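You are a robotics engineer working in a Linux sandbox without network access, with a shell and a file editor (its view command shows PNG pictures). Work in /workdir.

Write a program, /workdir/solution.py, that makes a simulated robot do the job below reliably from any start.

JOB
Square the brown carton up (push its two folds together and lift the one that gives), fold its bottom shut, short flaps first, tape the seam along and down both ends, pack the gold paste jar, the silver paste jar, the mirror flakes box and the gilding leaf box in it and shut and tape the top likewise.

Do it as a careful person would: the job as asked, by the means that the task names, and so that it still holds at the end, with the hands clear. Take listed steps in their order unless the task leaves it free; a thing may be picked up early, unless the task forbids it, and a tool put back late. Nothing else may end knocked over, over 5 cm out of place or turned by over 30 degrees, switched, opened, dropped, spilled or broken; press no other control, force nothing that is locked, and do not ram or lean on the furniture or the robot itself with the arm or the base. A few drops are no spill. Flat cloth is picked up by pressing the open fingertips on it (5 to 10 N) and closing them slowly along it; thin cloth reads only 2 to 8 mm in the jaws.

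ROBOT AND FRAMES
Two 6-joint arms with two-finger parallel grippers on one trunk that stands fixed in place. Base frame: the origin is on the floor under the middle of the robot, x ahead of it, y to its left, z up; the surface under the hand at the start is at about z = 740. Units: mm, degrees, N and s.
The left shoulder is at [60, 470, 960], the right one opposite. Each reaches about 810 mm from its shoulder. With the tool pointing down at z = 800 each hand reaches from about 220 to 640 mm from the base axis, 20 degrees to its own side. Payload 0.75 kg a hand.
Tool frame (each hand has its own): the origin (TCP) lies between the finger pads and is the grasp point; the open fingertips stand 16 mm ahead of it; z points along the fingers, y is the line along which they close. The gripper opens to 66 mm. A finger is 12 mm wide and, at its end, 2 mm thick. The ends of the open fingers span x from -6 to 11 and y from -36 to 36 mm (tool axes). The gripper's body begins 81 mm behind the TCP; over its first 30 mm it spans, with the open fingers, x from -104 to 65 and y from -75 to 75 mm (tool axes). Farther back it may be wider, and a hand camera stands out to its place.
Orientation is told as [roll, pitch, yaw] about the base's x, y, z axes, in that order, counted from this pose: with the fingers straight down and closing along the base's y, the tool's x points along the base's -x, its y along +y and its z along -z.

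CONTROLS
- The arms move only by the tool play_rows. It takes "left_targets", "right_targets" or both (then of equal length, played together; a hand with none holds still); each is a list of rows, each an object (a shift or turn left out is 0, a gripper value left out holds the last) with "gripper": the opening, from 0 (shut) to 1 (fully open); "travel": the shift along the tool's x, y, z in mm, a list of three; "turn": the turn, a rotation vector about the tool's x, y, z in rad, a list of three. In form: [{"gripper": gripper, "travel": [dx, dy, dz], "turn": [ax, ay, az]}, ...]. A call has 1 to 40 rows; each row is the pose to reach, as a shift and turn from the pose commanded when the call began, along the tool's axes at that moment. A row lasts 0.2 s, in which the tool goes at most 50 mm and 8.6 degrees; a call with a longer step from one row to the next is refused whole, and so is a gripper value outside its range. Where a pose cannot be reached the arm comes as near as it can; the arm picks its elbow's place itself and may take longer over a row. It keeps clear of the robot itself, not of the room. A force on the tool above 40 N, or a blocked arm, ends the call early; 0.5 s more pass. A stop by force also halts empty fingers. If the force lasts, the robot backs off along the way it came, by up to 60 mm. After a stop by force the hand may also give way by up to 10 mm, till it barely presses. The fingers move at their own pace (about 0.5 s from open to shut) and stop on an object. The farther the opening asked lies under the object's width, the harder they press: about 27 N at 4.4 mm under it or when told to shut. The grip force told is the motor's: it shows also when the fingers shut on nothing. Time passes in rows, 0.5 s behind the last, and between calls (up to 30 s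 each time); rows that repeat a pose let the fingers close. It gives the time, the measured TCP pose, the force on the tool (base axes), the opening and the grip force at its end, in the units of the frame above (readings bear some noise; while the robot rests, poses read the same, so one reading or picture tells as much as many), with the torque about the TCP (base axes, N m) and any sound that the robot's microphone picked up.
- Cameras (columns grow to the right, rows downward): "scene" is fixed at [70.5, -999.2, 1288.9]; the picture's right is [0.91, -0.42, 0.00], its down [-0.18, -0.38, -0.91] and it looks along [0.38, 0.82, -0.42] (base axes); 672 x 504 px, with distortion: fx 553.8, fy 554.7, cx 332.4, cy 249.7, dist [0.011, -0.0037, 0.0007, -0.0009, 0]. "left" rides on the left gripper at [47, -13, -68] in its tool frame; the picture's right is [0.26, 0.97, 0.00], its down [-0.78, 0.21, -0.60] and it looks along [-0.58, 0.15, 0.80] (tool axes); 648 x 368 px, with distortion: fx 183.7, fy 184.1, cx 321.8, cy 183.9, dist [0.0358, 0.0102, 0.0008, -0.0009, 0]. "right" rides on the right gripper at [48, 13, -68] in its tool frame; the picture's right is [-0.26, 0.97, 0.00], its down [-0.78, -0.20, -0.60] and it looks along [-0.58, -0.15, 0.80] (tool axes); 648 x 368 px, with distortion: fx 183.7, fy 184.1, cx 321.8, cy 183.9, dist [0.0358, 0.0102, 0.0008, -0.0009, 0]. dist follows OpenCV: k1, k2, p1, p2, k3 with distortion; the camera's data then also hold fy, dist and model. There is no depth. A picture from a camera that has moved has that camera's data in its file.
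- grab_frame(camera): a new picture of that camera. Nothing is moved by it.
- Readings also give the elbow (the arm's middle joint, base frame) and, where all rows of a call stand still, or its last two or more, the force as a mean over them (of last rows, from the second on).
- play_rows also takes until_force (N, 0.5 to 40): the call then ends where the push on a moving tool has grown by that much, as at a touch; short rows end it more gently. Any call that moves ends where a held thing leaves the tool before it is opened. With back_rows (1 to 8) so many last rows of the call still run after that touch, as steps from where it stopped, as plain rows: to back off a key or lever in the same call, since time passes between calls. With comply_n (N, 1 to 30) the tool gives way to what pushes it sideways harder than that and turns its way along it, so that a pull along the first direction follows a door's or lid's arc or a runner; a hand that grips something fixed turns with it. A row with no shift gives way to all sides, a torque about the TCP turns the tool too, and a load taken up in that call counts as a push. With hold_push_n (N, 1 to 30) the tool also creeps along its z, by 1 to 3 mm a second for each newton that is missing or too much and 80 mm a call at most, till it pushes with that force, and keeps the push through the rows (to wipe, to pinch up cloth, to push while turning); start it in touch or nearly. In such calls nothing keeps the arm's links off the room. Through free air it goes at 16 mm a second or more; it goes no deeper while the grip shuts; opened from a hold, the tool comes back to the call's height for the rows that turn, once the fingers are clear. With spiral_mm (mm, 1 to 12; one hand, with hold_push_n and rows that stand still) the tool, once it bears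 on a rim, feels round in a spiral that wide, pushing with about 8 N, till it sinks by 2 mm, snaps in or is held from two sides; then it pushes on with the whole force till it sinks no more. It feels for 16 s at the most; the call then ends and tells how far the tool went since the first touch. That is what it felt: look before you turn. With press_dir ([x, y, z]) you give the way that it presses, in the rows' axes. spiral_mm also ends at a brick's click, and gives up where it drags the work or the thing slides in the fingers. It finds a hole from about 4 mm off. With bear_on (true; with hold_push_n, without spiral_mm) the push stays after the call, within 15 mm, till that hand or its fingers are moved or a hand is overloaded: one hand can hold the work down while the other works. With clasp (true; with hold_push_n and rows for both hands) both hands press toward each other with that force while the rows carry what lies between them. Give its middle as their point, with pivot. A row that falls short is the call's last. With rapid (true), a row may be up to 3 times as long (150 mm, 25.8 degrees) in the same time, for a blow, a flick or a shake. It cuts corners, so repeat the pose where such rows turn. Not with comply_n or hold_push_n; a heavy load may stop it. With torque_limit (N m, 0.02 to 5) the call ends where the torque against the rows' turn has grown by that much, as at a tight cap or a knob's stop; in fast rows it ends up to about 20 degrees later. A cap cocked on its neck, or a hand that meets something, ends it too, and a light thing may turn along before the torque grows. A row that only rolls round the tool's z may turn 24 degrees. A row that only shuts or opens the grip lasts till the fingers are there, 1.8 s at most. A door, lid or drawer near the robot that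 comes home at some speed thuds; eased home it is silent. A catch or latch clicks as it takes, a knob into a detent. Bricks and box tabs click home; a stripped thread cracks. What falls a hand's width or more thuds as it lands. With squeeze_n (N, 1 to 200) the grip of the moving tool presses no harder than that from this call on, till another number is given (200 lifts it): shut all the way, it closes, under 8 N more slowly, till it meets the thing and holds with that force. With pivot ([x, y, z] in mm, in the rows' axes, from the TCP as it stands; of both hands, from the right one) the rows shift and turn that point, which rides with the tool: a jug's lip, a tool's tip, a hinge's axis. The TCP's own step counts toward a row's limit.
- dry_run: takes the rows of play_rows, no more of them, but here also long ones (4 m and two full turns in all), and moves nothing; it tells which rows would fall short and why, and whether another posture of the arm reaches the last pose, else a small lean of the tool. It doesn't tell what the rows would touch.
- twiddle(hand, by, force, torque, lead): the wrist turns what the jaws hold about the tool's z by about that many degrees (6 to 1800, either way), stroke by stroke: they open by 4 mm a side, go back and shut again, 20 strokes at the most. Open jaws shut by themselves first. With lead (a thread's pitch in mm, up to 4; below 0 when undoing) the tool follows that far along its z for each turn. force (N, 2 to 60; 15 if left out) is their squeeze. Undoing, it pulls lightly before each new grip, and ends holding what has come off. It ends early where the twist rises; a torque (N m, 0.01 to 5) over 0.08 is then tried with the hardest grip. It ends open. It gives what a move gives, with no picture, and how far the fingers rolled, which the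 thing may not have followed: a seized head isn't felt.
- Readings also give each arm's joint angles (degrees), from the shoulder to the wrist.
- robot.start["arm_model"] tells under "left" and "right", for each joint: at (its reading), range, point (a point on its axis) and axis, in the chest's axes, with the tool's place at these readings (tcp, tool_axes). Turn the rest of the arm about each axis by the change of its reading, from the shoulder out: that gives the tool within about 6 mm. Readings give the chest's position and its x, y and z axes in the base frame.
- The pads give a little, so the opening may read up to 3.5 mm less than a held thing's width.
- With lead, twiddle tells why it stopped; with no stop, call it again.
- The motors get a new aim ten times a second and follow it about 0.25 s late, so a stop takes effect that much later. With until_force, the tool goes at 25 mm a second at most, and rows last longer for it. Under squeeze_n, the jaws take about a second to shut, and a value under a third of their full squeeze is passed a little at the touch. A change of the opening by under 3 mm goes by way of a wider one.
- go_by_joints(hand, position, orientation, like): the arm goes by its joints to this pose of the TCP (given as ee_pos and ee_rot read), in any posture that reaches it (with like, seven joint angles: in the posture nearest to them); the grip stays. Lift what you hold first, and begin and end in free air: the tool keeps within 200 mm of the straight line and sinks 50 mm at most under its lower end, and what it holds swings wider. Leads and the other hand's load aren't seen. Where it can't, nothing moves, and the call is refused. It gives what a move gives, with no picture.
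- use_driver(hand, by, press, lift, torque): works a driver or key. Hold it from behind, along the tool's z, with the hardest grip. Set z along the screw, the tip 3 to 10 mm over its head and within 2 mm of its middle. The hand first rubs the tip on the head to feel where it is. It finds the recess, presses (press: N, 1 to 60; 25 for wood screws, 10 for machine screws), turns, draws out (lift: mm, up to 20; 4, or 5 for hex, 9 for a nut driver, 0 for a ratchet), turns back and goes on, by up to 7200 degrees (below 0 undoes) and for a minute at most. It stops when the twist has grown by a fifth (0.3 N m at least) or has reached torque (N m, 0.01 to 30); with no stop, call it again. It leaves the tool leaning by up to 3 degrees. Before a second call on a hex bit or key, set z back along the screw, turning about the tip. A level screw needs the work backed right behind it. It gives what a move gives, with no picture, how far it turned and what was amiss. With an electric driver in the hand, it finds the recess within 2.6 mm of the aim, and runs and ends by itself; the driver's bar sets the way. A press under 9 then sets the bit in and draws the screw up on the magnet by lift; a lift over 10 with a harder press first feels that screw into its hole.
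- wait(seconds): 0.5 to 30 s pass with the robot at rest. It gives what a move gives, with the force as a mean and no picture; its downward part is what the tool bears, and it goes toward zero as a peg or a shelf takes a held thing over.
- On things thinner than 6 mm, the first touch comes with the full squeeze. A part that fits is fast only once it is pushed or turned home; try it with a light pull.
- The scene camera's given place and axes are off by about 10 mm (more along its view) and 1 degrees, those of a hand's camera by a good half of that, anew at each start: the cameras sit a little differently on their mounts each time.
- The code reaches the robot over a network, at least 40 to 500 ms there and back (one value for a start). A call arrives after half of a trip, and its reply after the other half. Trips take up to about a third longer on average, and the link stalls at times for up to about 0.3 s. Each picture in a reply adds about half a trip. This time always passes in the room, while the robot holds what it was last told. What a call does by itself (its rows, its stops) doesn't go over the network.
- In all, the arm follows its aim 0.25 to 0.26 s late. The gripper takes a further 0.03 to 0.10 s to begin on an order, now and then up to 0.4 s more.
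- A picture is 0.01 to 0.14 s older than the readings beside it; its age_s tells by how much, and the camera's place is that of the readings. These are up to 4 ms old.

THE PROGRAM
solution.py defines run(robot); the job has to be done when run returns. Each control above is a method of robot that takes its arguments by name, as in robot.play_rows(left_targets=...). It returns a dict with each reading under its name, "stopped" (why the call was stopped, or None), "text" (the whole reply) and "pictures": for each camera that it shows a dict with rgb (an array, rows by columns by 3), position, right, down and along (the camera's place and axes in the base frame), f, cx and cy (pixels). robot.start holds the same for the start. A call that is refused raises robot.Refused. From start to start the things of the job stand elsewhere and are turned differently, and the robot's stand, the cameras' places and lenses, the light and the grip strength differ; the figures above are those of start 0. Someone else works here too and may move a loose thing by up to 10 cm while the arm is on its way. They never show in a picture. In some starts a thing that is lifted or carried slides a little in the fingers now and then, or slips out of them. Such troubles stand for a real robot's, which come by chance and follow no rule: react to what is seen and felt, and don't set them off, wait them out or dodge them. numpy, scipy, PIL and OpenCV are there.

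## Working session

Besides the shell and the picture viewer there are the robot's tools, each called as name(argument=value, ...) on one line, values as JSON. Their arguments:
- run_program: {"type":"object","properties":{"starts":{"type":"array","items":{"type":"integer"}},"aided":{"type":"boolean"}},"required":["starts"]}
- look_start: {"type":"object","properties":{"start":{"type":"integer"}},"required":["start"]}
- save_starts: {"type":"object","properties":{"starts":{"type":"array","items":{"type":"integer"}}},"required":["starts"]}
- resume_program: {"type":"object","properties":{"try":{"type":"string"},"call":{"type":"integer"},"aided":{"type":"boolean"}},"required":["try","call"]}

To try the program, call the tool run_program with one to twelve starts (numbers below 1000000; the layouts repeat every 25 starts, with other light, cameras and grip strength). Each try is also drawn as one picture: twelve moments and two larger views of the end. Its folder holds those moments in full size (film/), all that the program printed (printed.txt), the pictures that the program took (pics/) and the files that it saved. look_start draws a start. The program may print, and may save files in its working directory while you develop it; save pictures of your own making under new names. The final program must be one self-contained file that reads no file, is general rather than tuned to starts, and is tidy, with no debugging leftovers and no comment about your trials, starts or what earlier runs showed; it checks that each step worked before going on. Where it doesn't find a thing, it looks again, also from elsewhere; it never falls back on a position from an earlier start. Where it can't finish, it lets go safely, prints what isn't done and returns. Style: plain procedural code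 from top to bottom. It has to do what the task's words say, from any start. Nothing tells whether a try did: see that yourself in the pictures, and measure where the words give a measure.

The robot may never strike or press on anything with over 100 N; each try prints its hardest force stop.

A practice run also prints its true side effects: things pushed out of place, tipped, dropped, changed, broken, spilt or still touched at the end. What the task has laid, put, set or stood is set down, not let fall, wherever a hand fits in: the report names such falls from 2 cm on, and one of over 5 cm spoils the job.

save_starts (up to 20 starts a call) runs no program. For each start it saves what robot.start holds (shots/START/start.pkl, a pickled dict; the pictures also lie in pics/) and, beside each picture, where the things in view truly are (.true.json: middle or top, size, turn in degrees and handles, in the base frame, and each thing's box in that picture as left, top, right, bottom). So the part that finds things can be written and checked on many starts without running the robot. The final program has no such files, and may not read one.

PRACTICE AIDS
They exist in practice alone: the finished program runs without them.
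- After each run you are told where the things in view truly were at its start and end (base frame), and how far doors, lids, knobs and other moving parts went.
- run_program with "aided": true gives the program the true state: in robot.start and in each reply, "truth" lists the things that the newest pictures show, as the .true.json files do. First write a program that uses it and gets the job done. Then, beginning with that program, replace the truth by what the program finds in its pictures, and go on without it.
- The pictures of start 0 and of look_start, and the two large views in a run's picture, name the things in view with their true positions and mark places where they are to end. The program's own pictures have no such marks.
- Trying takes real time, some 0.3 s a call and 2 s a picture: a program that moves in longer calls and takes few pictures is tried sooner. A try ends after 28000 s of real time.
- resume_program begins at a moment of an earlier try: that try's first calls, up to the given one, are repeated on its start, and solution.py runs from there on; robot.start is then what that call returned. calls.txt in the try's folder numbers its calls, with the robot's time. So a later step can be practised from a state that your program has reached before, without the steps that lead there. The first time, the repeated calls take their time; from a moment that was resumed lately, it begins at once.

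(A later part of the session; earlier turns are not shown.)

```bash
cd /workdir/dev; cat box.py
```

```text
FINGERS = np.array([(x * (5.5 + 22.5 * t) - 3.5 * t, y * (2 + 26 * t), -61 * t) for t in np.linspace(0, 1, 31) for x in (-1, 1) for y in (-1, 1)])


def rim(at=None):
    """The middle of the standing carton's upper rim, and its axes: x along the seam, away from the robot."""
    at = S["at"] if at is None else at
    return vec(at[0], at[1], TABLE + (161.8 if S["stance"] == "on its flaps" else 92.8)), rot(Z, at[2])


def on_flap(hinge, out, R, angle, radius, gap):
    """Shut fingers on the outside of a flap that is bent by angle, and the push that it takes there; in the rim's axes."""
    c, s = cs(angle)
    along, normal, points = Z * c - out * s, out * c + Z * s, FINGERS @ R.T
    lift = 1 + gap - (points @ normal)[points @ along + radius <= FLAP].min()
    return tip(hinge + radius * along + lift * normal, R), -normal * ramp(angle, 10, 90)


def short_flap(hand, angle, gap=0):
    tilt = (2, np.interp(angle, [0, 90, 130], [-38, -30, -21]), 50) if hand == "left" else (26, -8, 67)
    return on_flap(vec(101.7 * SIDE[hand], 13 if hand == "left" else 42, -3.9), SIDE[hand] * X, slant(np.eye(3), *tilt), angle, 38 + gap, gap)


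def long_flap(hand, angle, gap=0):
    u = np.interp(angle, [55, 70], [35, 20]) if hand == "right" else -20
    return on_flap(vec(u, -71.7 * SIDE[hand], 0), -SIDE[hand] * Y, slant(np.eye(3), 45 * SIDE[hand], -10, 90 * SIDE[hand]),
                   angle, np.interp(angle, [-40, -15, 55], [50, 62, 48]), gap)


def at_flaps(flap, hands, angle, gap=0, lift=0, aside=0):
    return {h: compose(rim(), nudge(flap(h, angle, gap)[0], vec(0, -SIDE[h] * aside, lift, 0, 0, 0))) for h in hands}


def fold(flap, hands, a, b, force=0, step=7):
    angles = np.linspace(a, b, abs(b - a) // step + 2)[1:]
    play({h: solve(h, [compose(rim(), flap(h, angle)[0]) for angle in angles]) for h in hands},
         push={h: force * rim()[1] @ flap(h, b)[1] for h in hands})


def pause(seconds):
    S["last"] = S["robot"].wait(seconds=seconds)


def lift_off(hands, mm):
    move({h: up(aim(h), mm) for h in hands}, push={h: 0 * Z for h in hands})


def clasp(at, angle, gap=0, lift=0):
    """The open hands on the long walls of the carton, which is turned end over end by angle from standing bottom up."""
    T = rot(Y, angle)
    low = min((T @ vec(x, 0, z))[2] for x in (-104, 104) for z in (-92, 73.3))
    c, s = cs(np.interp(angle, [0, 180], [22, -37]))
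    return {h: compose((vec(at[0], at[1], TABLE - low + lift), rot(Z, at[2])),
                       tip(-SIDE[h] * (73.4 + gap + 5.5 * abs(s)) * Y, T @ frame(vec(0, SIDE[h] * c, -s), -SIDE[h] * X))) for h in BOTH}


def squeeze(at, force):
    return {h: force * SIDE[h] * rot(Z, at[2])[:, 1] for h in BOTH}


def take_carton(angle, force):
    approach_carton(lambda: clasp(S["at"], angle, 40, 40), OPEN)
    move(clasp(S["at"], angle, 10))
    settle(*BOTH)
    move(clasp(S["at"], angle), mm=3)
    hold(BOTH, 3, push=squeeze(S["at"], force))


def leave_carton(angle):
    move(clasp(WORK, angle, 20), mm=5, push=squeeze(WORK, 0))
    move(clasp(WORK, angle, 60, 130))
    find_carton()


def bring_back():
    """Slide the standing carton to the work place if it has strayed."""
    angle = 180 * (S["stance"] == "upright")
    for _ in range(2):
        if np.linalg.norm(S["at"][:2] - WORK[:2]) > 20 or abs(S["at"][2] - WORK[2]) > 11:
            make_room(WORK_ZONE + [zone(S["at"], -118, 118, 88)], [])
            take_carton(angle, 4 + len(S["packed"]) * 1.5)
            move(clasp(WORK, angle), mm=6, deg=2, push=squeeze(WORK, 4 + len(S["packed"]) * 1.5))
            set_carton(S["stance"], np.r_[WORK, S["at"][3:]])
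            leave_carton(angle)


def raise_long():
    """Bring the splayed long flaps upright again, out of the hands' way."""
    angle = int(S["at"][6:].min())
    approach_carton(lambda: at_flaps(long_flap, BOTH, angle, 0, 70, 45), SHUT)
    move(at_flaps(long_flap, BOTH, angle, 0, 0, 45))
    move(at_flaps(long_flap, BOTH, angle), mm=8)
    fold(long_flap, BOTH, angle, 15)
    fold(long_flap, BOTH, 15, -30, 0, 12)
    lift_off(BOTH, 70)
    set_bends(0, -6)
    find_carton()


def fold_short():
    """Fold both short flaps well past level, since they spring back."""
    approach_carton(lambda: at_flaps(short_flap, BOTH, -8, 14, 15, 45), SHUT)
    move(at_flaps(short_flap, BOTH, -8, 4), mm=15)
    fold(short_flap, BOTH, -8, 80, 4)
    fold(short_flap, BOTH, 80, 130, 6)
    pause(3)
    fold(short_flap, BOTH, 130, 55, 0, 12)
    lift_off(BOTH, 65)
    set_bends(75, S["at"][6:].mean())
    find_carton()
    if S["at"][4:6].min() < 55:
        raise Trouble("the short flaps didn't fold")


def crease_short(end):
    """In the empty carton: pinch a short flap toward its wall, so that it stays level by itself."""
    def pinch(z):
        return {"right": compose(rim(), tip(vec(90.4 * end, 46, z - 3.9), slant(np.eye(3), 29, 0, 90)))}
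    approach_carton(lambda: {"left": REST["left"], **pinch(45)}, {"right": 0.7})
    settle("right", within=2.5)
    move(pinch(-40), mm=9)
    jaws("right", 0.39)
    pause(2)
    jaws("right", 0.6)
    move(pinch(45), mm=12)


def hold_short_and_fold_long():
    """In the full carton: hold the short flaps down while the first long flap folds over them, then fold the second."""
    def holder(z):
        return {"left": compose(rim(), tip(vec(0, 25, z - 3.9), slant(np.eye(3), -8, 0, 90)))}
    approach_carton(lambda: {**at_flaps(long_flap, ["right"], -25, 10, 50), **holder(95)}, {"left": 1, "right": 0})
    move({**at_flaps(long_flap, ["right"], -25, 6), **holder(40)}, mm=20)
    settle("left")
    move(holder(-15), mm=5, push={"left": -3 * Z})
    fold(long_flap, ["right"], -25, 62, 5)
    move(holder(30), mm=12, push={"left": 0 * Z})
    move(holder(95))
    fold(long_flap, ["right"], 62, 70, 5)
    set_carton(S["stance"], np.r_[S["at"][:4], 88, 88, 70, S["at"][7]])
    travel(at_flaps(long_flap, ["left"], -25, 16, 50), SHUT)
    move(at_flaps(long_flap, ["left"], -25, 12))
    fold(long_flap, ["left"], -25, 70, 4)


def shut_flaps():
    if S["at"][6:].min() < -25:
        raise_long()
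    bring_back()
    still_open = S["at"][6:].max() < 30
    if still_open:
        fold_short()
    if still_open and S["packed"]:
        hold_short_and_fold_long()
    else:
        if still_open:
            for end in 1, -1:
                crease_short(end)
            set_bends(88, 0)
            find_carton()
        approach_carton(lambda: at_flaps(long_flap, BOTH, -12, 10, 50), SHUT)
        move(at_flaps(long_flap, BOTH, -12, 4), mm=20)
        fold(long_flap, BOTH, -12, 70, 5)
    fold(long_flap, BOTH, 70, 90, 11, 4)
    pause(5)
    proud = max(tool(h)[0][2] - aim(h)[0][2] for h in BOTH)
    fold(long_flap, BOTH, 90, 25, 0, 10)
    lift_off(BOTH, 50)
    set_bends(88, 45)
    find_carton()
    if proud > 10 or S["at"][6:].min() < 30:
        raise Trouble("the flaps didn't fold down")


GUN_HOLD = tip(GUN_GRIP - 24 * Z, frame(vec(cs(39)[1], 0, -cs(39)[0]), -Y))
GUN_HELD = compose(inverse(GUN_HOLD), compose((GUN_GRIP - 24 * Z, rot(Y, 8)), (24 * Z - GUN_GRIP, np.eye(3))))


def gun_in_hand(shift, turn):
    """The gun's pose in the tool's frame, sagging under its weight, if it has slid and turned so much in the fingers."""
    R = rot(turn, 1)
    return compose(GUN_HELD, (GUN_GRIP + shift - R @ GUN_GRIP, R))


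def check_gun(*cameras):
    """See how the gun sits in the fingers, from the roll, the roller and the tape between them."""
    def shape(x):
        G = compose(hand, gun_in_hand(x[:3], x[3:]))
        band = G[0] + np.array([(*end, z) for end in ((70, 51), (149, -43)) for z in (-24, 24)]) @ G[1].T
        return [gun_parts(G)[1], ("roll", drum(block(G, ROLLER, (11, 11, 24)))), ("roll", band), ("other", gun_parts(G)[0][1])]
    views, hand = [dict(view, held=dict.fromkeys(SIDE, NOTHING)) for view in look(*cameras)], tool("right")
    x, share = max((fit(shape, vec(0, 0, z, 0, 0, 0), vec(5, 2, 5, 2, 3, 3), views, 7) for z in (0, -28)), key=lambda f: f[1] + f[0][2] / 200)
    if share > 0.4:
        S["slid"], S["roller"] = x[:3] * X, (x[:3] + (rot(x[3:], 1) - np.eye(3)) @ (ROLLER - GUN_GRIP)) * (1, 0, 1)
    if width("right") < 17 or share > 0.4 and np.linalg.norm(x[:3]) > 18:
        S["slid"] = x[:3]
        raise Trouble("the tape gun has slid in the fingers")


def gun_grasp(at):
    """The hand on the gun's handle; a little askew where the wrist needs it, which the jaws put right by turning the gun."""
    for skew in 0, 4, -4, 8, -8, 12, -12:
        pose = compose(gun_on_table(at), tip(GUN_GRIP - 24 * Z, rot(Z, skew) @ GUN_HOLD[1]))
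        path = trace("right", [up(pose, z) for z in range(0, 61, 10)])
        if path and ease(path) > 4:
            return pose
    raise Trouble("I can't reach the tape gun")


def take_gun():
    for _ in range(4):
        before = S["gun"]
        travel({"right": up(gun_grasp(before), 62)}, {"right": 0.8})
        S["gun"] = find("tape gun", before, fit_gun, spot_gun, look("right"))
        pose = gun_grasp(S["gun"])
        if steps(aim("right"), up(pose, 62), 10, 6) < 1:
            break
    else:
        raise Trouble("I can't get at the tape gun")
    move({"right": up(pose, 48)})
    settle("right", within=3)
    move({"right": up(pose, 10)}, mm=15)
    settle("right")
    move({"right": pose}, mm=4)
    settle("right")
    if not 17 < jaws("right", 0) < 27:
        jaws("right", 0.8)
        raise Trouble("I didn't get hold of the tape gun")
    S.setdefault("gun's place", S["gun"])
    S["holds"]["right"], S["slid"], S["roller"] = "gun", np.zeros(3), np.zeros(3)
    p, R = GUN_HELD
    S["load"]["right"], S["point"]["right"] = (0.45, p + 20 * R[:, 0]), p + R @ ROLLER
    S["held"]["right"] = np.array([np.r_[p + R @ vec(x, y, 0), r] for x, y, r in ((-135, -17, 22), (36, 8, 58), (125, -40, 36))])
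    move({"right": up(pose, 50)}, mm=7)
    check_gun("right", "scene")


def put_gun_back():
    at = S["gun's place"]
    pose = nudge(gun_grasp(at), np.r_[-rot(Z, at[2]) @ S["slid"], 0, 0, 0])
    if width("right") > 12:
        travel({"right": up(pose, 55)})
        move({"right": up(pose, 35)}, mm=8)
        S["load"]["right"] = 0.2, S["load"]["right"][1]
        move({"right": pose}, mm=5)
        S["gun"] = at
    S["load"]["right"], S["holds"]["right"], S["held"]["right"] = (0.0, np.zeros(3)), None, NOTHING
    S["point"]["right"] = np.zeros(3)
    jaws("right", 0.8)
    lift_off(["right"], 62)
    S["gun"] = find("tape gun", S["gun"], fit_gun, spot_gun, look("right"))


def roller_at(x, z, pitch, slack=0, aside=0):
    """The right hand's goal that puts the gun's roller at x along the seam and z over it. pitch is the gun's, and slack
    is how far it has turned in the fingers under the push."""
    c, s = cs(pitch)
    R = rot(Z, -x / 60) @ np.column_stack([vec(-c, 0, s), vec(-s, 0, -c), -Y])
    gun = vec(x, -aside, z + BOARD) - R @ ROLLER, R
    return {"right": compose(rim(), compose(gun, inverse(gun_in_hand(S["roller"], slack * Z))))}


def heard(sound):
    return sound in str(S["last"].get("heard"))


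def holding(spot, z):
    """The left hand's goal on the shut flaps: open across the seam, or shut beside it."""
    if spot == "across":
        return {"left": compose(rim(), tip(vec(-30, 0, z + BOARD), frame(vec(cs(50)[1], 0, -cs(50)[0]), Y), (9, 0, 16)))}
    return {"left": tip(rim()[0] + rim()[1] @ vec(0, 58, z + BOARD), frame(vec(0, -cs(62)[1], -cs(62)[0]), X), (9, 0, 16))}


def roll(x, z, pitch, slack, along=0, down=0, mm=5):
    """Roll on with this push, which the left hand meets. Tells whether tape was heard to take."""
    F = rim()[1]
    move({"left": aim("left"), **roller_at(x, z, pitch, slack)}, mm=mm, deg=3,
         push={"left": F @ vec(-0.7 * along, 0, -22), "right": F @ vec(along, 0, -down)})
    if heard("snap") and z > -10:
        raise Trouble("the tape tore off early")
    return heard("rip")


def press_on_wall(x, heights, pitch):
    """Roll along an end wall. Unless tape is heard to run on the last stretch, try again to either side, then harder."""
    end, rips = np.sign(x), []
    for aside, force in (0, 8), (11, 8.5), (-22, 8.5), (11, 10.5):
        S["roller"] = S["roller"] + aside * Z
        roll(x + 15 * end, heights[0], pitch + 5 * end, 0, mm=9)
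        roll(x + 6 * end, heights[0], pitch + 5 * end, 0)
        rips.append(roll(x, heights[0], pitch, 6 * end, -2 * end, mm=4))
        rips += [roll(x, z, pitch, 6 * end, -force * end) for z in heights]
        if rips[-1]:
            break
    if not any(rips):
        raise Trouble("the tape didn't stick to the carton's end")


def lay_tape():
    """The left hand holds the flaps down while the gun rolls up the far end, along the seam and down the near end, and cuts.
    The gun's side plate would catch on the near wall's edge, so the roller passes that at a distance."""
    approach_carton(lambda: {**holding("across", 85), **roller_at(90, 60, -108, aside=100)}, {"left": 1})
    settle("left")
    move(holding("across", 2), mm=6, push={"left": -8 * Z})
    move(holding("across", -1), mm=1, push={"left": -22 * Z})
    roll(95, 40, -108, 0, mm=15)
    check_gun(*BOTH)
    roll(128, 25, -108, 0, mm=12)
    press_on_wall(114, (-41, -25), -103)
    roll(114, -3, -103, 6, -8)
    roll(108, 16, -104, 5, -3, mm=3)
    roll(78, 16, -105, 2)
    roll(74, 11, -105, 2, down=10, mm=2)
    roll(38, 11, -105, 3, down=10)
    move(holding("across", 40), mm=10, push={"left": 0 * Z})
    set_bends(90, 90)
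    travel(holding("beside", 35), {"left": 0})
    x, share = fit_carton(S["stance"], S["at"], look(*BOTH, "scene"))
    if share > 0.4 and steps(rim(x), rim(), 9, 5) > 1:
        set_carton(S["stance"], np.r_[x[:3], S["at"][3:]])
    move(holding("beside", -1), mm=4, push={"left": -22 * Z})
    S["roller"] = S["roller"] + 6 * Z
    if not roll(-76, 11, -105, 3, down=10, mm=6):
        raise Trouble("the tape didn't stick to the seam")
    roll(-86, 11, -140, 6, down=9, mm=10)
    roll(-98, 11, -140, 6, down=8)
    roll(-102, 14, -140, 0)
    roll(-128, 10, -145, 0)
    probe_gun()
    press_on_wall(-115, (-13, -24, -34), -144)
    for pitch in -135, -128, -120, -112, -104:
        move(roller_at(-116 - 0.3 * max(0, pitch + 132), -31, pitch, -6), mm=10, deg=3, push={"right": 6 * rim()[1][:, 0]})
        if heard("snap"):
            break
    else:
        raise Trouble("the tape wasn't cut")
    move({"left": aim("left"), **roller_at(-145, -33, -125, -3)}, mm=8, push={"left": -10 * Z, "right": 0 * Z})
    move(roller_at(-140, 60, -100))
    lift_off(["left"], 40)
    travel({"left": REST["left"]})


def tape_seam():
    if S.get("taped") != S["stance"]:
        bring_back()
        take_gun()
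        lay_tape()
        S["taped"] = S["stance"]
        put_gun_back()
    find_carton()
    if S["at"][6:].min() < 72:
        S["taped"] = None
        raise Trouble("the tape doesn't hold the flaps")
    if steps(gun_on_table(S["gun"]), gun_on_table(S["gun's place"]), 30, 20) > 1:
        take_gun()
        put_gun_back()


def turn_over():
    """Clasp the long walls between the open hands and turn the carton end over end onto its taped bottom."""
    def turned(angle):
        place = start[:2] + (WORK[:2] - start[:2]) * ramp(angle, 0, 120)
        return clasp(np.r_[place, np.interp(angle, [0, 70, 140, 180], [start[2], -8, -8, WORK[2]])], angle, 0, 42)
    if S["stance"] == "upright":
        return
    take_carton(0, 12)
    start, end = S["at"], np.r_[WORK, 90, 0, 0, 0, 0]
    S["maybe"] = [("upright", end), ("on its flaps", start)]
    move(turned(0), mm=5)
    play({h: solve(h, [turned(a)[h] for a in range(0, 181, 4)]) for h in BOTH}, push=squeeze(WORK, 12))
    move(clasp(WORK, 180), mm=3)
    set_carton("upright", end)
    leave_carton(180)
    if S["stance"] != "upright":
        raise Trouble("the carton didn't turn over")


def splay():
    """Bend the long top flaps outward, so that the hands get in."""
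    def flaps(angle, lift=0):
        c, s = cs(angle)
        return {h: compose(rim(), tip(vec(0, -SIDE[h] * (70 + 48 * s), 48 * c + lift), slant(np.eye(3), 15 * SIDE[h], 0, 0), (3.5, 33 * SIDE[h], 16)))
                for h in BOTH}
    if S["at"][6:].min() > -25:
        bring_back()
    approach_carton(lambda: flaps(-25, 60), OPEN)
    move(flaps(-25), mm=15)
    play({h: solve(h, [flaps(a)[h] for a in range(-19, 101, 7)]) for h in BOTH})
    pause(2)
    play({h: solve(h, [flaps(a)[h] for a in range(88, 39, -12)]) for h in BOTH})
    lift_off(BOTH, 90)
    set_bends(0, -54)
    find_carton()
    if S["at"][6:].max() > -35:
        raise Trouble("the top flaps don't stay open")


def pack(name):
    """Set an item in the middle of the carton and push it to its end: the heavy jars side by side at the far end, since
    the near one may overhang the table, and the boxes before them."""
    def plan():
        bring_in_reach(name)
        if not any(grasps(name, S["items"][name], things(name), True)) and parking(name, WORK_ZONE, []):
            put_aside(name, WORK_ZONE, [])
        for upright in True, False:
            for way in grasps(name, S["items"][name], things(name), upright):
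                return way, None
        raise Trouble(f"I can't get at the {name}")

    def inside(u, z):
        hand, w, lean = S["packed"][name]
        return {hand: compose((rim()[0] * (1, 1, 0), rim()[1]), tip(vec(u, w * (z < 100), TABLE + ITEMS[name][2] - 9 + z),
                                                                    slant(np.eye(3), SIDE[hand] * (lean if z < 100 else 18), 0, 90 * SIDE[hand])))}
    end = 1 if "jar" in name else -int(name != list(ITEMS)[-1])
    if name in S["items"]:
        hand, _ = take_item(name, plan)
        w, lean = (15, 14) if "box" in name else (36, 18)
        if "jar" in name and any(other != name and place[1] * SIDE[hand] > 0 for other, place in S["packed"].items()):
            w, lean = -21, np.interp(stretch(hand, rim()[0]), [575, 640], [0, 20])
        for more in 0, 3, 6, 9, 12:
            S["packed"][name] = hand, w * SIDE[hand], lean + more
            path = trace(hand, [inside(u, 0)[hand] for u in (-19, 19)])
            if path and ease(path) > 2:
                break
        travel(inside(0, 165))
        settle(hand, within=3)
        move(inside(0, 25), mm=20)
        settle(hand, within=2.5)
        move(inside(19 * end, 22), mm=8)
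        let_go(hand, inside(19 * end, 0)[hand])
        move(inside(19 * end, 28), mm=12)
    else:
        hand = S["packed"][name][0]
        travel({OTHER[hand]: REST[OTHER[hand]], **inside(0, 165)})
        move(inside(0, 30), mm=20)
    if end:
        move(inside(-18 * end, 28), mm=15, grip={hand: 0})
        move(inside(-18 * end, 0), mm=12)
        move(inside(18 * end, 0), mm=6)
        move(inside(3 * end, 0))
        for opening in 0.6, 0.8, 1, 0.5:
            jaws(hand, opening)
    move(inside(0, 30))
    move(inside(0, 165))
    find_carton()


STEPS = [("look the table over", survey), ("square the carton up", square_up), ("stand it bottom up", stand_up),
         ("fold the bottom shut", shut_flaps), ("tape the bottom", tape_seam), ("turn it over", turn_over), ("open the top", splay),
         *[("pack the " + name, partial(pack, name)) for name in ITEMS], ("fold the top shut", shut_flaps), ("tape the top", tape_seam)]
```

```bash
cd /workdir/dev; cat main.py; cat dbg2.py; cat mk2.sh
```

```text
def get_clear():
    """After a mishap: stop pushing, lift the hands and put back what they hold."""
    for hand in BOTH:
        reach = [mm for mm in (70, 35, 10) if trace(hand, [away(aim(hand), mm)], S["aim"][hand])]
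        with suppress(Trouble):
            move({hand: away(aim(hand), max(reach, default=0))}, mm=10, push={hand: 0 * Z})
    for hand in BOTH:
        if S["holds"][hand] == "gun":
            put_gun_back()
        elif S["holds"][hand]:
            _, name, at, pose = S["home"]
            if width(hand) > 25:
                travel({hand: away(pose, 70)})
                let_go(hand, pose)
                move({hand: away(pose, 65)})
            S["items"][name], S["holds"][hand], S["held"][hand] = at, None, NOTHING


def attempt(step):
    for k in range(6):
        try:
            if k:
                get_clear()
                if "stance" in S:
                    find_carton()
            return step()
        except (Trouble, S["robot"].Refused) as trouble:
            why = trouble
    return str(why)


def run(robot):
    begin(robot)
    for hand in BOTH:
        resync(hand)
    for k, (_, step) in enumerate(STEPS):
        why = attempt(step)
        if why:
            print(f"Stopped: {why}. Not done: {', '.join(name for name, _ in STEPS[k:])}.")
            with suppress(Trouble, robot.Refused):
                get_clear()
            break
    with suppress(Trouble, robot.Refused):
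        travel(REST, OPEN)


import pickle, time, sys, traceback, copy
np.set_printoptions(precision=1, suppress=True, linewidth=250)
OUT=open('out.txt','w'); TR=open('trace.txt','w'); NC=[0]; STATES={}; TRUE={}; FITS=open('fits.pkl','wb')
I=lambda v:'['+' '.join('%d'%round(x) for x in v)+']'
def P(*a): print(*a,file=OUT,flush=True); print('>>',*a,file=TR,flush=True)
def state(): return copy.deepcopy({k:v for k,v in S.items() if k not in('robot','last')})
def where():
    fs=[f for f in traceback.extract_stack() if f.name in TOP]; return '>'.join(f.name[:4] for f in fs[:-1])+''.join(f'>{f.name}:{f.lineno}' for f in fs[-1:])
TOP='drag survey take_item put_aside slide_flat raise_fold stand_up shut_flaps crease_short fold_short raise_long hold_short_and_fold_long take_gun put_gun_back tape_seam turn_over splay pack get_clear find_carton find bring_back lay_tape'.split()
def gauge(p,yaw=0):
    g=S.get('gauge',(0*Z,np.eye(3))); return np.r_[g[0]+g[1]@vec(*p),yaw+turn_of(g[1])[2]]
def cpose(T):
    a=None
    for n,f in(('left wall',0),('right wall',0),('back wall',1)):
        if n in T: a=180-T[n]['now'] if f else T[n]['now']
    if a is None: return
    c,s=cs(a); A=[];B=[]
    mid={'left':vec(-100-1.7*s,0,1.7*c),'right':vec(100+1.7*s,0,-1.7*c),'front':vec(-70*c,0,-70*s-1.7),'back':vec(70*c,0,70*s+1.7)}
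    for w,m in mid.items():
        n='brown carton' if w=='front' else w+' wall'
        if n in T: A.append(m);B.append(T[n]['centre'])
        for e,k in(('top',1),('bottom',-1)):
            n=f'{w} {e} flap'
            if n in T: A.append(m+Y*k*(45.5 if w in('front','back') else 41.6)); B.append(T[n]['pivot'])
    if len(A)<4: return
    A=np.array(A);B=np.array(B); R=Rot.align_vectors(B-B.mean(0),A-A.mean(0))[0].as_matrix()
    return B.mean(0)-R@A.mean(0),R,a
def ctrue():
    c=cpose(TRUE)
    if not c: return np.zeros(6)
    p,R,a=c; lie=abs(R[2,2])>.7
    g=gauge(p-lie*70*cs(a)[0]*R[:,0],np.degrees(np.arctan2(R[1,0],R[0,0])))
    return vec(g[0],g[1],g[3] if lie else wrap(g[3],180),a if lie or R[2,1]>0 else 180-a,p[2]-740,np.degrees(np.arccos(min(1,abs(R[2,2 if lie else 1])))))
def tstr():
    T=TRUE; s='C'+I(ctrue())
    for e in('bottom','top'): s+=' '+e[0].upper()+':'+','.join(f"{T[f'{w} {e} flap']['now']:.0f}" if f'{w} {e} flap' in T else '' for w in('left','right','front','back'))
    return s
def true_at(n):
    t=TRUE.get(n); return gauge(t['centre'],t['yaw'])[[0,1,3]] if t else np.full(3,9999)
def gstr():
    t=TRUE.get('red tape gun')
    if t is None: return ''
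    G0=compose(tool('right'),GUN_HELD); c=gauge(t['centre'])[:3]; hd=gauge(t['handles'][0])[:3]
    def res(x):
        R=rot(x,1)@G0[1]; hz=np.abs(R[2])@vec(*t['size'])
        return np.r_[c+R@vec(-93,-17,0)-hd,1.5*(np.degrees(np.arccos(R[2,2]))-t['tilt']),hz-np.ptp(t['foot_top_z']),.02*x]
    G=c,rot(least_squares(res,np.zeros(3)).x,1)@G0[1]; d=compose(inverse(G0),G); o,F=rim(ctrue() if ctrue().any() else None)
    return f" gun{I(d[0]+d[1]@GUN_GRIP-GUN_GRIP)}{I(turn_of(d[1]))} roller{I((G[0]+G[1]@ROLLER-o-BOARD*Z)@F)}"
def istr():
    o,F=rim(ctrue()); return ' '.join(f"{n[:3]}{I((gauge(TRUE[n]['centre'])[:3]-o)@F)}t{TRUE[n]['tilt']}" for n in ITEMS if n in TRUE and n not in S['items'])
class Spy:
    def __init__(s,r): s.r=r; s.start=r.start; s.Refused=r.Refused
    def __getattr__(s,n):
        def f(**k):
            x=getattr(s.r,n)(**k); NC[0]+=1
            if n!='grab_frame': TRUE.clear()
            TRUE.update({t['name'].replace('brown carton ', ''): t for t in x.get('truth',[])})
            if x.get('stopped'): P(f'#{NC[0]} STOPPED',where(),x['stopped'][:160])
            if x.get('heard') and x['heard'].replace('rip','').strip(', '): P(f'#{NC[0]} heard',where(),x['heard'])
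            if n=='grab_frame': cv2.imwrite(f"s{NC[0]:03d}_{k['camera']}.jpg",x['pictures'][k['camera']]['rgb'][...,::-1])
            elif len(S['aim'])==2:
                S['last']=x; t=f"#{NC[0]} {x['time_s']:.0f}s {where()} "
                for h in SIDE:
                    if h+'_targets' in k or n=='wait': t+=f"{h[0].upper()}{I(tool(h)[0])}e{I(tool(h)[0]-aim(h)[0])}F{I(x[h+'_contact_force'])}w{width(h):.1f}{'g%d'%x[h+'_grasp_force'] if 'take_gun' in t else ''} q{true_joints(h)[2]:.0f} "
                    if np.abs(true_joints(h)-S['aim'][h]).max()>12 and len(k.get(h+'_targets',[]))<40: P(f'#{NC[0]} JOINTS',where(),h,I(true_joints(h)),I(S['aim'][h]))
                print(t+tstr()+(gstr() if S['holds']['right']=='gun' else '')+' '+(istr() if 'pack' in t or 'take_item' in t or 'put_aside' in t else ''),x.get('heard') or '',file=TR,flush=True)
            return x
        return f
def spy(name,after):
    f=globals()[name]
    def g(*a,**k):
        r=f(*a,**k); after(r,*a,**k); return r
    globals()[name]=g
SAVED={}
def dump(kind,args,views,r,true):
    for v in views:
        if 'id' not in v: v['id']=len(SAVED); SAVED[v['id']]=1; pickle.dump(('view',{k:x for k,x in v.items() if k=='rgb' or not(isinstance(x,np.ndarray) and x.size>999) and k!='balls'}),FITS)
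    st=state()
    for k in('room','clutter'):
        if k in st: st[k]=np.uint8(np.minimum(st[k],255))
    pickle.dump((kind,dict(args=args,views=[v['id'] for v in views],S=st,r=r,true=true,where=where(),n=NC[0],T=dict(TRUE))),FITS); FITS.flush()
def after_cal(r,views):
    t=ctrue(); R=rot(Z,r[0][2]-t[2])
    if t.any(): S['gauge']=(vec(*r[0][:2],0)-R@vec(*t[:2],0),R)
    P('calibrated',r[0]-t[:3],round(r[1],2)); dump('cal',(),views,r,t)
def after_carton(r,stance,x,views,wide=1):
    t=ctrue(); P(f"  #{NC[0]} fit {where()} w{wide} {I(r[0])} sh{r[1]:.2f} err{r[0][:4]-t[:4] if t.any() else ''} {tstr()[tstr().index('B:'):] if len(x)>4 else ''}"); dump('carton',(stance,x,wide),views,r,t)
def after_item(r,name,at,views):
    if 'spot_item' in [f.name for f in traceback.extract_stack()]: return
    e=r[0]-true_at(name); e[2]=wrap(e[2],180)*('box' in name); P(f"  #{NC[0]} {name[:3]} {where()} {I(r[0])} moved{I(r[0]-at)} sh{r[1]:.2f} err{I(e)}"); dump('item',(name,at),views,r,true_at(name))
def after_gun(r,at,views): P(f"  #{NC[0]} gun {I(r[0])} moved{I(r[0]-at)} sh{r[1]:.2f} err{r[0]-true_at('red tape gun')}"); dump('gun',(at,),views,r,true_at('red tape gun'))
spy('calibrate',after_cal); spy('fit_carton',after_carton); spy('fit_item',after_item); spy('fit_gun',after_gun); spy('spot_item',lambda r,n,v:after_item(r,n,r[0],v))
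spy('check_gun',lambda r,*c:P(f'  #{NC[0]} slid',I(S['roller']),gstr()))
def after_fit(r,shape,x0,sigma,views,*a):
    if 'check_gun' in shape.__qualname__ and not x0.any(): P(f'  #{NC[0]} slid fit',I(r[0]),round(r[1],2)); dump('held',(),views,r,gstr())
spy('fit',after_fit)
def probe_gun():
    keep=S['slid'],S['roller']
    with suppress(Trouble): check_gun('left','right','scene')
    S['slid'],S['roller']=keep
class Halt(BaseException): pass
def traced(k,name,f):
    def g():
        STATES[NC[0]]=(k,state()); pickle.dump(STATES,open('states.pkl','wb')); P(f"== #{NC[0]} {S['last']['time_s']:.0f}s {name} {tstr()}",istr() if k>7 else '')
        if k>LAST: raise Halt
        try: f()
        except Exception as e:
            P('TROUBLE',repr(e),[(f.name,f.lineno) for f in traceback.extract_tb(e.__traceback__)][1:7])
            if not RETRY: raise Halt
            raise
    return name,g
STEPS=[traced(k,*s) for k,s in enumerate(STEPS)]
run0=run
def run(robot):
    global STEPS,resync,begin
    t=time.time()
    if robot.start['time_s']>1:
        import glob,re
        c=[(f,int(n)) for f in glob.glob('/workdir/runs/0[4-9]*/out.txt')+glob.glob('/workdir/runs/1*/out.txt') for n,s in re.findall(r'== #(\d+) (\d+)s',open(f).read()) if abs(int(s)-robot.start['time_s'])<3]
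        c=[(pickle.load(open(f.replace('out.txt','states.pkl'),'rb'))[n],n,f) for f,n in sorted(c)]
        (k,st),NC[0],f=min(c,key=lambda c:sum(np.linalg.norm(fk(h,c[0][1]['aim'][h]-c[0][1]['offset'][h])[0]-robot.start[h+'_ee_pos']) for h in SIDE))
        P('resumed',f); STEPS=STEPS[k:]; r0=resync; n=[0]
        def begin(r): S.update(packed={},maybe=[],point={h:0*Z for h in SIDE}); S.update(st,robot=r,last=r.start)
        def resync(h):
            n[0]+=1
            if n[0]>2: r0(h)
    if 'experiment' in globals(): STEPS=[traced(0,'exp',experiment),traced(999,'end',None)]
    try: run0(Spy(robot))
    except Halt: print('halt')
    except Exception: P(traceback.format_exc()); print('EXC')
    if INSPECT and S['stance']!='lying' and not any(S['holds'].values()):
        o,F=rim(); travel(REST,OPEN)
        for u,w,hd in (150,-70,145),(-160,-30,10): travel({'right':(o+F@vec(u,w,25),slant(F,0,0,hd))}); cv2.imwrite(f'end{u}.png',look('right')[0]['rgb'][...,::-1])
    P('END',tstr(),istr() if len(S.get('at',()))>4 else '',"real",round(time.time()-t),"calls",NC[0],'sim',S['last']['time_s'])
#!/bin/bash
# mk2.sh [LAST step] [RETRY] [resume run] [resume call] ; "final" builds the clean file
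cd /workdir/dev; cat arm.py cam.py room.py see.py go.py items.py flat.py box.py main.py > ../solution.py
if [ "$1" != final ]; then
echo "LAST=${1:-99}; RETRY=${2:-0}; INSPECT=${3:-0}" >> ../solution.py; cat dbg2.py >> ../solution.py; fi
mkdir -p /tmp/mock; cd /tmp/mock; python3 -c "exec(open('/workdir/solution.py').read())" && python3 -m pyflakes /workdir/solution.py 2>/dev/null | head; wc -l /workdir/solution.py
```

```bash
cd /workdir/dev; cat see.py
```

```text
def ramp(x, a, b):
    return np.clip((x - a) / (b - a), 0, 1)


def likeness(view, name):
    """For each pixel, how much its colour is that of the named thing. A thing's name with "+" also takes its glare."""
    if "table" not in view:
        r, g, b = np.moveaxis(cv2.GaussianBlur(view["rgb"].astype(np.float32), (0, 0), 0.7), -1, 0)
        light = r + g + b + 30
        warm, green, burnt = (r - b) / light, (g - (r + b) / 2) / light, ramp(np.maximum(r, b), 240, 250)
        table = ramp(-warm, 0.02, 0.06) * np.maximum(ramp(np.abs(green), 0.035, 0.018), burnt)
        around = lambda a: cv2.blur(a * table, (61, 61)) / (cv2.blur(table, (61, 61)) + 0.01)
        paler = ramp(warm / np.minimum(around(warm), -0.02), 0.8, 0.55) * ramp(light / (around(light) + 1), 0.75, 0.95)
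        view.update({"table": np.maximum(table, burnt * ramp(warm, 0.02, 0)),
                     "carton": ramp(warm, 0.01, 0.08) * ramp(green, -0.03, -0.012) * np.maximum(ramp(green - 0.08 * warm, 0.035, 0.02), burnt),
                     "handle": ramp(warm, 0.08, 0.2) * ramp(-green, 0.04, 0.09),
                     "roll": ramp(warm, 0.1, 0.24),
                     "gold paste jar": ramp(warm, 0.01, 0.08) * np.interp(green - 0.08 * warm, [-0.03, -0.01, 0.008, 0.025], [0, 0.55, 0.6, 1]),
                     "silver paste jar": paler * ramp(warm, 0.06, 0.03) * ramp(np.abs(green), 0.022, 0.012),
                     "mirror flakes box": ramp(-warm, 0.02, 0.06) * ramp(green - 0.02 * burnt, 0.012, 0.03),
                     "gilding leaf box": ramp(-green, 0.02, 0.045) * ramp(warm, 0.1, 0.05), "glare": paler})
    if name not in view:
        view[name] = np.maximum(view[name[:-1]], view["glare"] * (1 - view["carton"] * ("gold" not in name)))
    return view[name]


def lookup(image, pixels):
    h, w = image.shape[:2]
    return image[np.clip(pixels[..., 1] + 0.5, 0, h - 1).astype(int), np.clip(pixels[..., 0] + 0.5, 0, w - 1).astype(int)]


def cone(eye, points):
    """The corners on a convex part's outline as seen from the eye, and the inward normals of the planes through them."""
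    d = points - eye
    c = d @ frame(unit(d).mean(0), vec(0.6, 0.7, 0.3))
    ring = cv2.convexHull((c[:, :2] / np.maximum(c[:, 2:], 1)).astype(np.float32), returnPoints=False)[:, 0]
    return ring, unit(np.cross(d[ring], d[np.roll(ring, -1)]))


def in_sight(view, points, margin=0.04):
    """Which points are in the picture and not behind fingers or arms."""
    cam = camera(view)
    d = unit(points - cam[0])
    seen = in_picture(view, project(view, points, cam)) & (d @ cam[1][:, 2] > 0.3)
    if view["name"] in SIDE:
        p, R = pose_at(view["name"], view["q"] + S["offset"][view["name"]])
        finger = np.array([(x, view["width"] / 2 + y, z) for xs, ys, z in (((-2, 9), (0, 2), 16), ((-28, 28), (3, 28), -45),
                                                                           ((-28, 0), (3, 28), -70)) for x in xs for y in ys])
        for side in -1, 1:
            seen &= (d @ cone(cam[0], p + (finger * (1, side, 1)) @ R.T)[1].T < -margin).any(-1)
    if "balls" not in view:
        balls = [arm_balls(h, q + S["offset"][h], opening, view.get("held")) for h, (q, opening) in view["arms"].items()]
        view["balls"] = [np.concatenate(b) for b in zip(*balls)]
    centres, radii = view["balls"][0] - cam[0], view["balls"][1] + 4
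    ahead = np.clip(d @ centres.T, 0, np.linalg.norm(points - cam[0], axis=-1, keepdims=True))
    return seen & ((centres**2).sum(1) - 2 * ahead * (d @ centres.T) + ahead**2 > radii**2).all(-1)


def outline(view, parts):
    """Points on the parts' visible outline: their weights on the parts' corners, outward normals in the picture, and names."""
    cam, points = camera(view), np.vstack([p for _, p in parts])
    cones = [cone(cam[0], p) for _, p in parts]
    firsts = np.cumsum([0] + [len(p) for _, p in parts])
    rows = []
    for k, (ring, normals) in enumerate(cones):
        i, j = firsts[k] + ring, firsts[k] + np.roll(ring, -1)
        run = np.r_[0, np.cumsum(np.linalg.norm(unit(points[i] - cam[0]) - unit(points[j] - cam[0]), axis=1))]
        step = max(4 / view["f"], run[-1] / 40)
        at = np.interp(np.arange(step / 2, run[-1], step), run, np.arange(len(run)))
        e = at.astype(int)
        rows.append(np.c_[i[e], j[e], at - e, -normals[e], 0 * e + k])
    rows = np.vstack(rows)
    (i, j), t, out, owner = rows[:, :2].T.astype(int), rows[:, 2], rows[:, 3:6], rows[:, 6].astype(int)
    weights = np.eye(len(points))[i] * (1 - t[:, None]) + np.eye(len(points))[j] * t[:, None]
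    spots, names = weights @ points, np.array([n for n, _ in parts])[owner]
    keep, far = in_sight(view, spots), np.linalg.norm(spots - cam[0], axis=1)
    for (name, part), (_, normals) in zip(parts, cones):
        matters = (names == name) | (np.linalg.norm(part.mean(0) - cam[0]) < far)
        for px in 0.3, 2, 4:
            keep &= ~(matters & ((unit(spots - cam[0]) + out * px / view["f"]) @ normals.T > 0).all(1))
    here = project(view, spots, cam)
    normal = unit((project(view, spots + 0.2 * unit(points[j] - points[i]), cam) - here)[:, ::-1] * (1, -1))
    keep &= names != "other"
    return weights[keep], normal[keep], names[keep]


def linearise(shape, x, views):
    """For each view: the outline's pixels, how they change with x, their normals and names."""
    lines = [outline(view, shape(x)) for view in views]
    pixels = []
    for dx in np.vstack([np.eye(len(x)) * 0.05, 0 * x]):
        points = np.vstack([p for _, p in shape(x + dx)])
        pixels.append([project(view, line[0] @ points) for view, line in zip(views, lines)])
    return [(p[-1], np.stack([(q - p[-1]) / 0.05 for q in p[:-1]], -1)) + line[1:] for p, line in zip(zip(*pixels), lines)]


def likeness_at(view, names, pixels):
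    values = np.zeros(pixels.shape[:-1], np.float32)
    for name in set(names):
        values[names == name] = lookup(likeness(view, name), pixels[names == name])
    return values


def search(shape, x0, sigma, views, rounds=7, tries=400):
    """Coarse fit: draw values round x0 and home in on those that put the things' colours inside the outline only."""
    random, x, spread = np.random.default_rng(0), x0, np.diag(sigma**2.0)
    for k in range(rounds):
        dx = random.multivariate_normal(0 * x0, spread, tries)
        score = -(((x + dx - x0) / sigma)**2).sum(1) / 2
        for view, (pixels, J, normals, names) in zip(views, linearise(shape, x, views)):
            moved = pixels[:, None] + np.swapaxes(J @ dx.T, 1, 2)
            for px in (4, 10) if k < rounds / 2 else (2, 5):
                score += (likeness_at(view, names, moved - px * normals[:, None])
                          * (1 - likeness_at(view, names, moved + px * normals[:, None]))).sum(0)
        best = dx[np.argsort(-score)[:tries // 14]]
        x, spread = x + best.mean(0), 0.75 * np.cov(best.T) + 0.25 * spread
    return x


def edge_offsets(view, pixels, normals, names, reach):
    """How far along its normal each outline point is from the edge in the picture, and whether one was found."""
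    s = np.arange(-reach - 4, reach + 4.1, 0.5)
    line = pixels[:, None] + s[:, None] * normals[:, None]
    like = likeness_at(view, names, line)
    step = correlate1d(like, np.r_[[1] * 6, 0, 0, 0, [-1] * 6] / 6, axis=1, mode="nearest")
    across = normals[:, None, ::-1] * (1, -1)
    colour = sum(cv2.remap(view["rgb"].astype(np.float32), (line + t * across).astype(np.float32), None, cv2.INTER_LINEAR) for t in (-1, 0, 1))
    slope = np.linalg.norm(gaussian_filter1d(colour / 3, 1.2, axis=1, order=1), axis=2)
    slope_peak = (slope >= np.roll(slope, 1, 1)) & (slope >= np.roll(slope, -1, 1)) & (np.abs(s) <= reach)
    k = np.clip((slope_peak * np.sqrt(slope) * np.maximum(step, 0)**2 * np.exp(-(s / reach)**2)).argmax(1), 1, len(s) - 2)
    n = np.arange(len(k))
    a, b, c = slope[n, k - 1], slope[n, k], slope[n, k + 1]
    return s[k] + 0.25 * np.clip((c - a) / (2 * b - a - c + 1e-6), -1, 1), slope_peak[n, k] & (step[n, k] > 0.35)


def refine(shape, x, x0, sigma, views, reaches=(6, 3, 2.5)):
    """Fine fit to the edges in the pictures. Gives the values, and the share of the first thing's outline that was found;
    an edge is only missed where the table is behind it."""
    for reach in reaches:
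        rows = []
        for view, (pixels, J, normals, names) in zip(views, linearise(shape, x, views)):
            if len(pixels):
                due = lookup(S["room"], cell_of(on_level(view, pixels, TABLE))) * (rays(view, pixels)[:, 2] < 0) > 10
                rows.append((np.einsum("ij,ijk->ik", normals, J), *edge_offsets(view, pixels, normals, names, reach), due, names))
        if not rows:
            return x, 0.0
        A, miss, found, due, names = map(np.concatenate, zip(*rows))
        dx = 0 * x
        for scale in np.geomspace(reach / 2, 0.5, 6):
            w = found / (1 + ((miss - A @ dx) / scale)**2)
            dx = np.linalg.solve((A.T * w) @ A + np.diag(sigma**-2.0), (A.T * w) @ miss + (x0 - x) / sigma**2)
        x = x + dx
    own = names == shape(x)[0][0]
    good = own & found & (np.abs(miss - A @ dx) < 1.5)
    return x, good.sum() / ((good | own & due).sum() + 3)


def fit(shape, x0, sigma, views, rounds=4):
    return refine(shape, search(shape, x0, sigma, views, rounds, 50 * rounds), x0, 2 * sigma, views, (5, 3, 2.5))


ARM_SIGMA = vec(1, 1, 1, 3, 3, 3, 6, 6, 6, 0.7, 0.7, 0.7, 5, 5, 5, 1, 1, 1)


def set_arm(hand, x):
    R = rot(x[15:18], 1)
    S["offset"][hand], S["mount"][hand], S["base"][hand] = x[:6], x[6:12], (shoulder(hand) - R @ shoulder(hand) + x[12:15], R)


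def carton_parts(boxes):
    return [("carton", corners(box)) for box in boxes]


def flat_boxes(at):
    return panels(lying(*at, 2.2), 2.2)


CELL = 5
GRID = np.stack(np.meshgrid(np.arange(150, 851.0, CELL), np.arange(-850, 501.0, CELL), [0], indexing="ij"), -1)[:, :, 0]


def cell_of(points):
    return (points[..., 1::-1] - GRID[0, 0, 1::-1]) / CELL


def plan_view(views, name, z, cells=GRID):
    """The likeness on a level over the table, averaged over the views that see each cell; near, steep views count most."""
    total, count, points = 0, 0.02, cells + (TABLE + z) * Z
    for view in views:
        d = camera(view)[0] - points
        weight = in_sight(view, points) * np.maximum(unit(d)[..., 2], 0)**3
        total, count = total + weight * lookup(likeness(view, name), project(view, points)), count + weight
    return (total / count).astype(np.float32)


def matches(terms, yaws, bias=0, count=1):
    """The places and turns at which the stamps (functions of x and y) add up highest over their maps."""
    span = np.arange(-62, 63) * CELL
    x, y = np.meshgrid(span, span, indexing="ij")
    scores, found = [], []
    for yaw in yaws:
        c, s = cs(yaw)
        kernels = [(m, stamp(c * x + s * y, c * y - s * x).astype(np.float32)) for m, stamp in terms]
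        scores.append(bias + sum(cv2.filter2D(m, -1, k / k.sum(), borderType=cv2.BORDER_CONSTANT) for m, k in kernels))
    score, turn = np.max(scores, 0), np.argmax(scores, 0)
    for _ in range(count):
        cell = np.unravel_index(score.argmax(), score.shape)
        found.append(vec(*GRID[cell][:2], yaws[turn[cell]]))
        score[np.linalg.norm(GRID - GRID[cell], axis=-1) < 50] = -99
    return found


def oblong(x0, y0, a, b, rim=0):
    """A stamp: a rectangle, or the rim round it."""
    def inside(x, y):
        out = np.maximum(np.abs(x - x0) - a, np.abs(y - y0) - b)
        return (out > 5) & (out < 5 + rim) if rim else out < 0
    return inside


def spot_flat(views):
    brown, blue = plan_view(views, "carton", 8), plan_view(views, "table", 0)
    return matches([(brown - blue, oblong(70, 0, 170, 116)), (blue, oblong(70, 0, 170, 116, 35))], range(-180, 0, 6))[0]


def right_way_round(flat, views):
    """The flat's outline is the same after a half turn; the dark slots between its upper flaps are not."""
    ways = [flat, np.r_[flat[:2] + 140 * vec(*cs(flat[2])), wrap(flat[2] + 180)]]
    dark = [0, 0]
    for k, (x, y, yaw) in enumerate(ways):
        points = vec(x, y, TABLE + 10) + np.array([[(u, v, 0) for u in range(28, 53)] for v in (-100, -80, -60, 60, 80, 100)]) @ rot(Z, yaw).T
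        for view in views:
            red = lookup(view["rgb"], project(view, points))[..., 0] + 9.0
            dark[k] += (in_sight(view, points).all(1) * (1 - red.min(1) / np.median(red, 1))).sum()
    return ways[int(np.argmax(dark))]


def fit_item(name, at, views):
    """An item's place and turn from a guess, and the share of its outline that bears this out."""
    others = [("other", item_points(n, a)) for n, a in S["items"].items() if n != name]
    shape = lambda x: [(name + "+", item_points(name, x, "silver" in name))] + others
    return fit(shape, at, vec(12, 12, 14), views)


def spot_item(name, views):
    a, b, high = ITEMS[name] / (2, 2, 1)
    own = plan_view(views, name, high if "silver" in name else 0.6 * high)
    taken = on_table(S["carton"]) + [item_box(n, at) for n, at in S["items"].items() if n != name]
    bias = -1.0 * ((S["room"] < 15) | (plan_gap(GRID, taken) < 15))
    if "clutter" in S:
        bias -= 3 * ramp(np.linalg.norm(GRID[..., :2] - S["items"][name][:2], axis=-1), 130, 500)
    blue = plan_view(views, "table", high)
    terms = [(2 * np.sqrt(own) - blue, oblong(0, 0, a - 4, b - 4)), (2 * blue - own, oblong(0, 0, a, b, 20))]
    guesses = matches(terms, range(0, 180, 15 if "box" in name else 180), bias, 1 if "box" in name else 4)
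    if "box" in name:
        guesses = [guesses[0] + (0, 0, turn) for turn in (0, 45, 90, 135)]
    fits = [(at, share * (plan_gap(at, taken) > 12)) for at, share in (fit_item(name, guess, views) for guess in guesses)]
    return max(fits, key=lambda f: f[1] + np.sqrt(lookup(cv2.blur(own, (7, 7)), cell_of(f[0])) + 1e-6))


def fit_gun(at, views):
    return fit(lambda x: gun_parts(gun_on_table(x)), at, vec(10, 10, 4), views)


def spot_gun(views):
    red = plan_view(views, "handle", 35)
    terms = [(2 * red, oblong(-88, -17, 65, 11)), (red, oblong(36, 8, 25, 25)), (plan_view(views, "roll", 35), oblong(36, 8, 45, 45))]
    return fit_gun(matches(terms, range(-180, 180, 8), -1.0 * (S["room"] < 50))[0], views)


def map_table(views):
    """For each cell, how far it is inside the table's edge."""
    blue = cv2.morphologyEx(np.uint8(plan_view(views, "table", 0) > 0.6), cv2.MORPH_OPEN, np.ones((3, 3)))
    _, labels, stats, _ = cv2.connectedComponentsWithStats(blue * np.uint8(GRID[..., 0] > 185))
    cells = np.argwhere((stats[labels, 4] > 500) & (labels > 0))[:, ::-1].astype(np.int32)
    return CELL * cv2.distanceTransform(cv2.fillConvexPoly(0 * blue, cv2.convexHull(cells), 1), cv2.DIST_L2, 5)


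def map_clutter(views, known):
    """For each cell, how far it is from whatever else stands on the table."""
    other = (plan_view(views, "table", 0) < 0.12) & (S["room"] > 15) & (plan_gap(GRID, known) > 15)
    return CELL * cv2.distanceTransform(1 - cv2.morphologyEx(np.uint8(other), cv2.MORPH_OPEN, np.ones((6, 6))), cv2.DIST_L2, 5).clip(0, 99)


def calibrate(views):
    """Find how the arms and cameras truly sit, and where the flat carton lies, from its outline in all views."""
    flat, S["room"] = spot_flat(views), map_table(views)
    arms = []
    for hand in SIDE:
        def one(x):
            set_arm(hand, x)
            return carton_parts(flat_boxes(x[18:]))
        own, x0, sigma = [v for v in views if v["name"] == hand], np.r_[np.zeros(18), flat], np.r_[ARM_SIGMA, 25, 25, 6]
        arms.append(refine(one, search(one, x0, sigma, own, 9), x0, sigma, own, (10, 6, 4))[0])

    def both(x):
        set_arm("left", x[:18])
        set_arm("right", x[18:36])
        return carton_parts(flat_boxes(x[36:]))
    x, sigma, near = np.r_[arms[0][:18], arms[1]], np.r_[ARM_SIGMA, ARM_SIGMA, 99, 99, 99], [v for v in views if v["name"] in SIDE]
    for reaches in (12, 6, 3), (5, 3, 2.5):
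        x[36:] = right_way_round(x[36:], near)
        x, share = refine(both, x, np.r_[np.zeros(36), x[36:]], sigma, near, reaches)

    def scene(seat):
        S["mount"]["scene"] = seat
        return carton_parts(flat_boxes(x[36:]))
    fit(scene, np.zeros(6), vec(8, 8, 8, 0.8, 0.8, 0.8), [v for v in views if v["name"] == "scene"], 7)
    return x[36:], share
```

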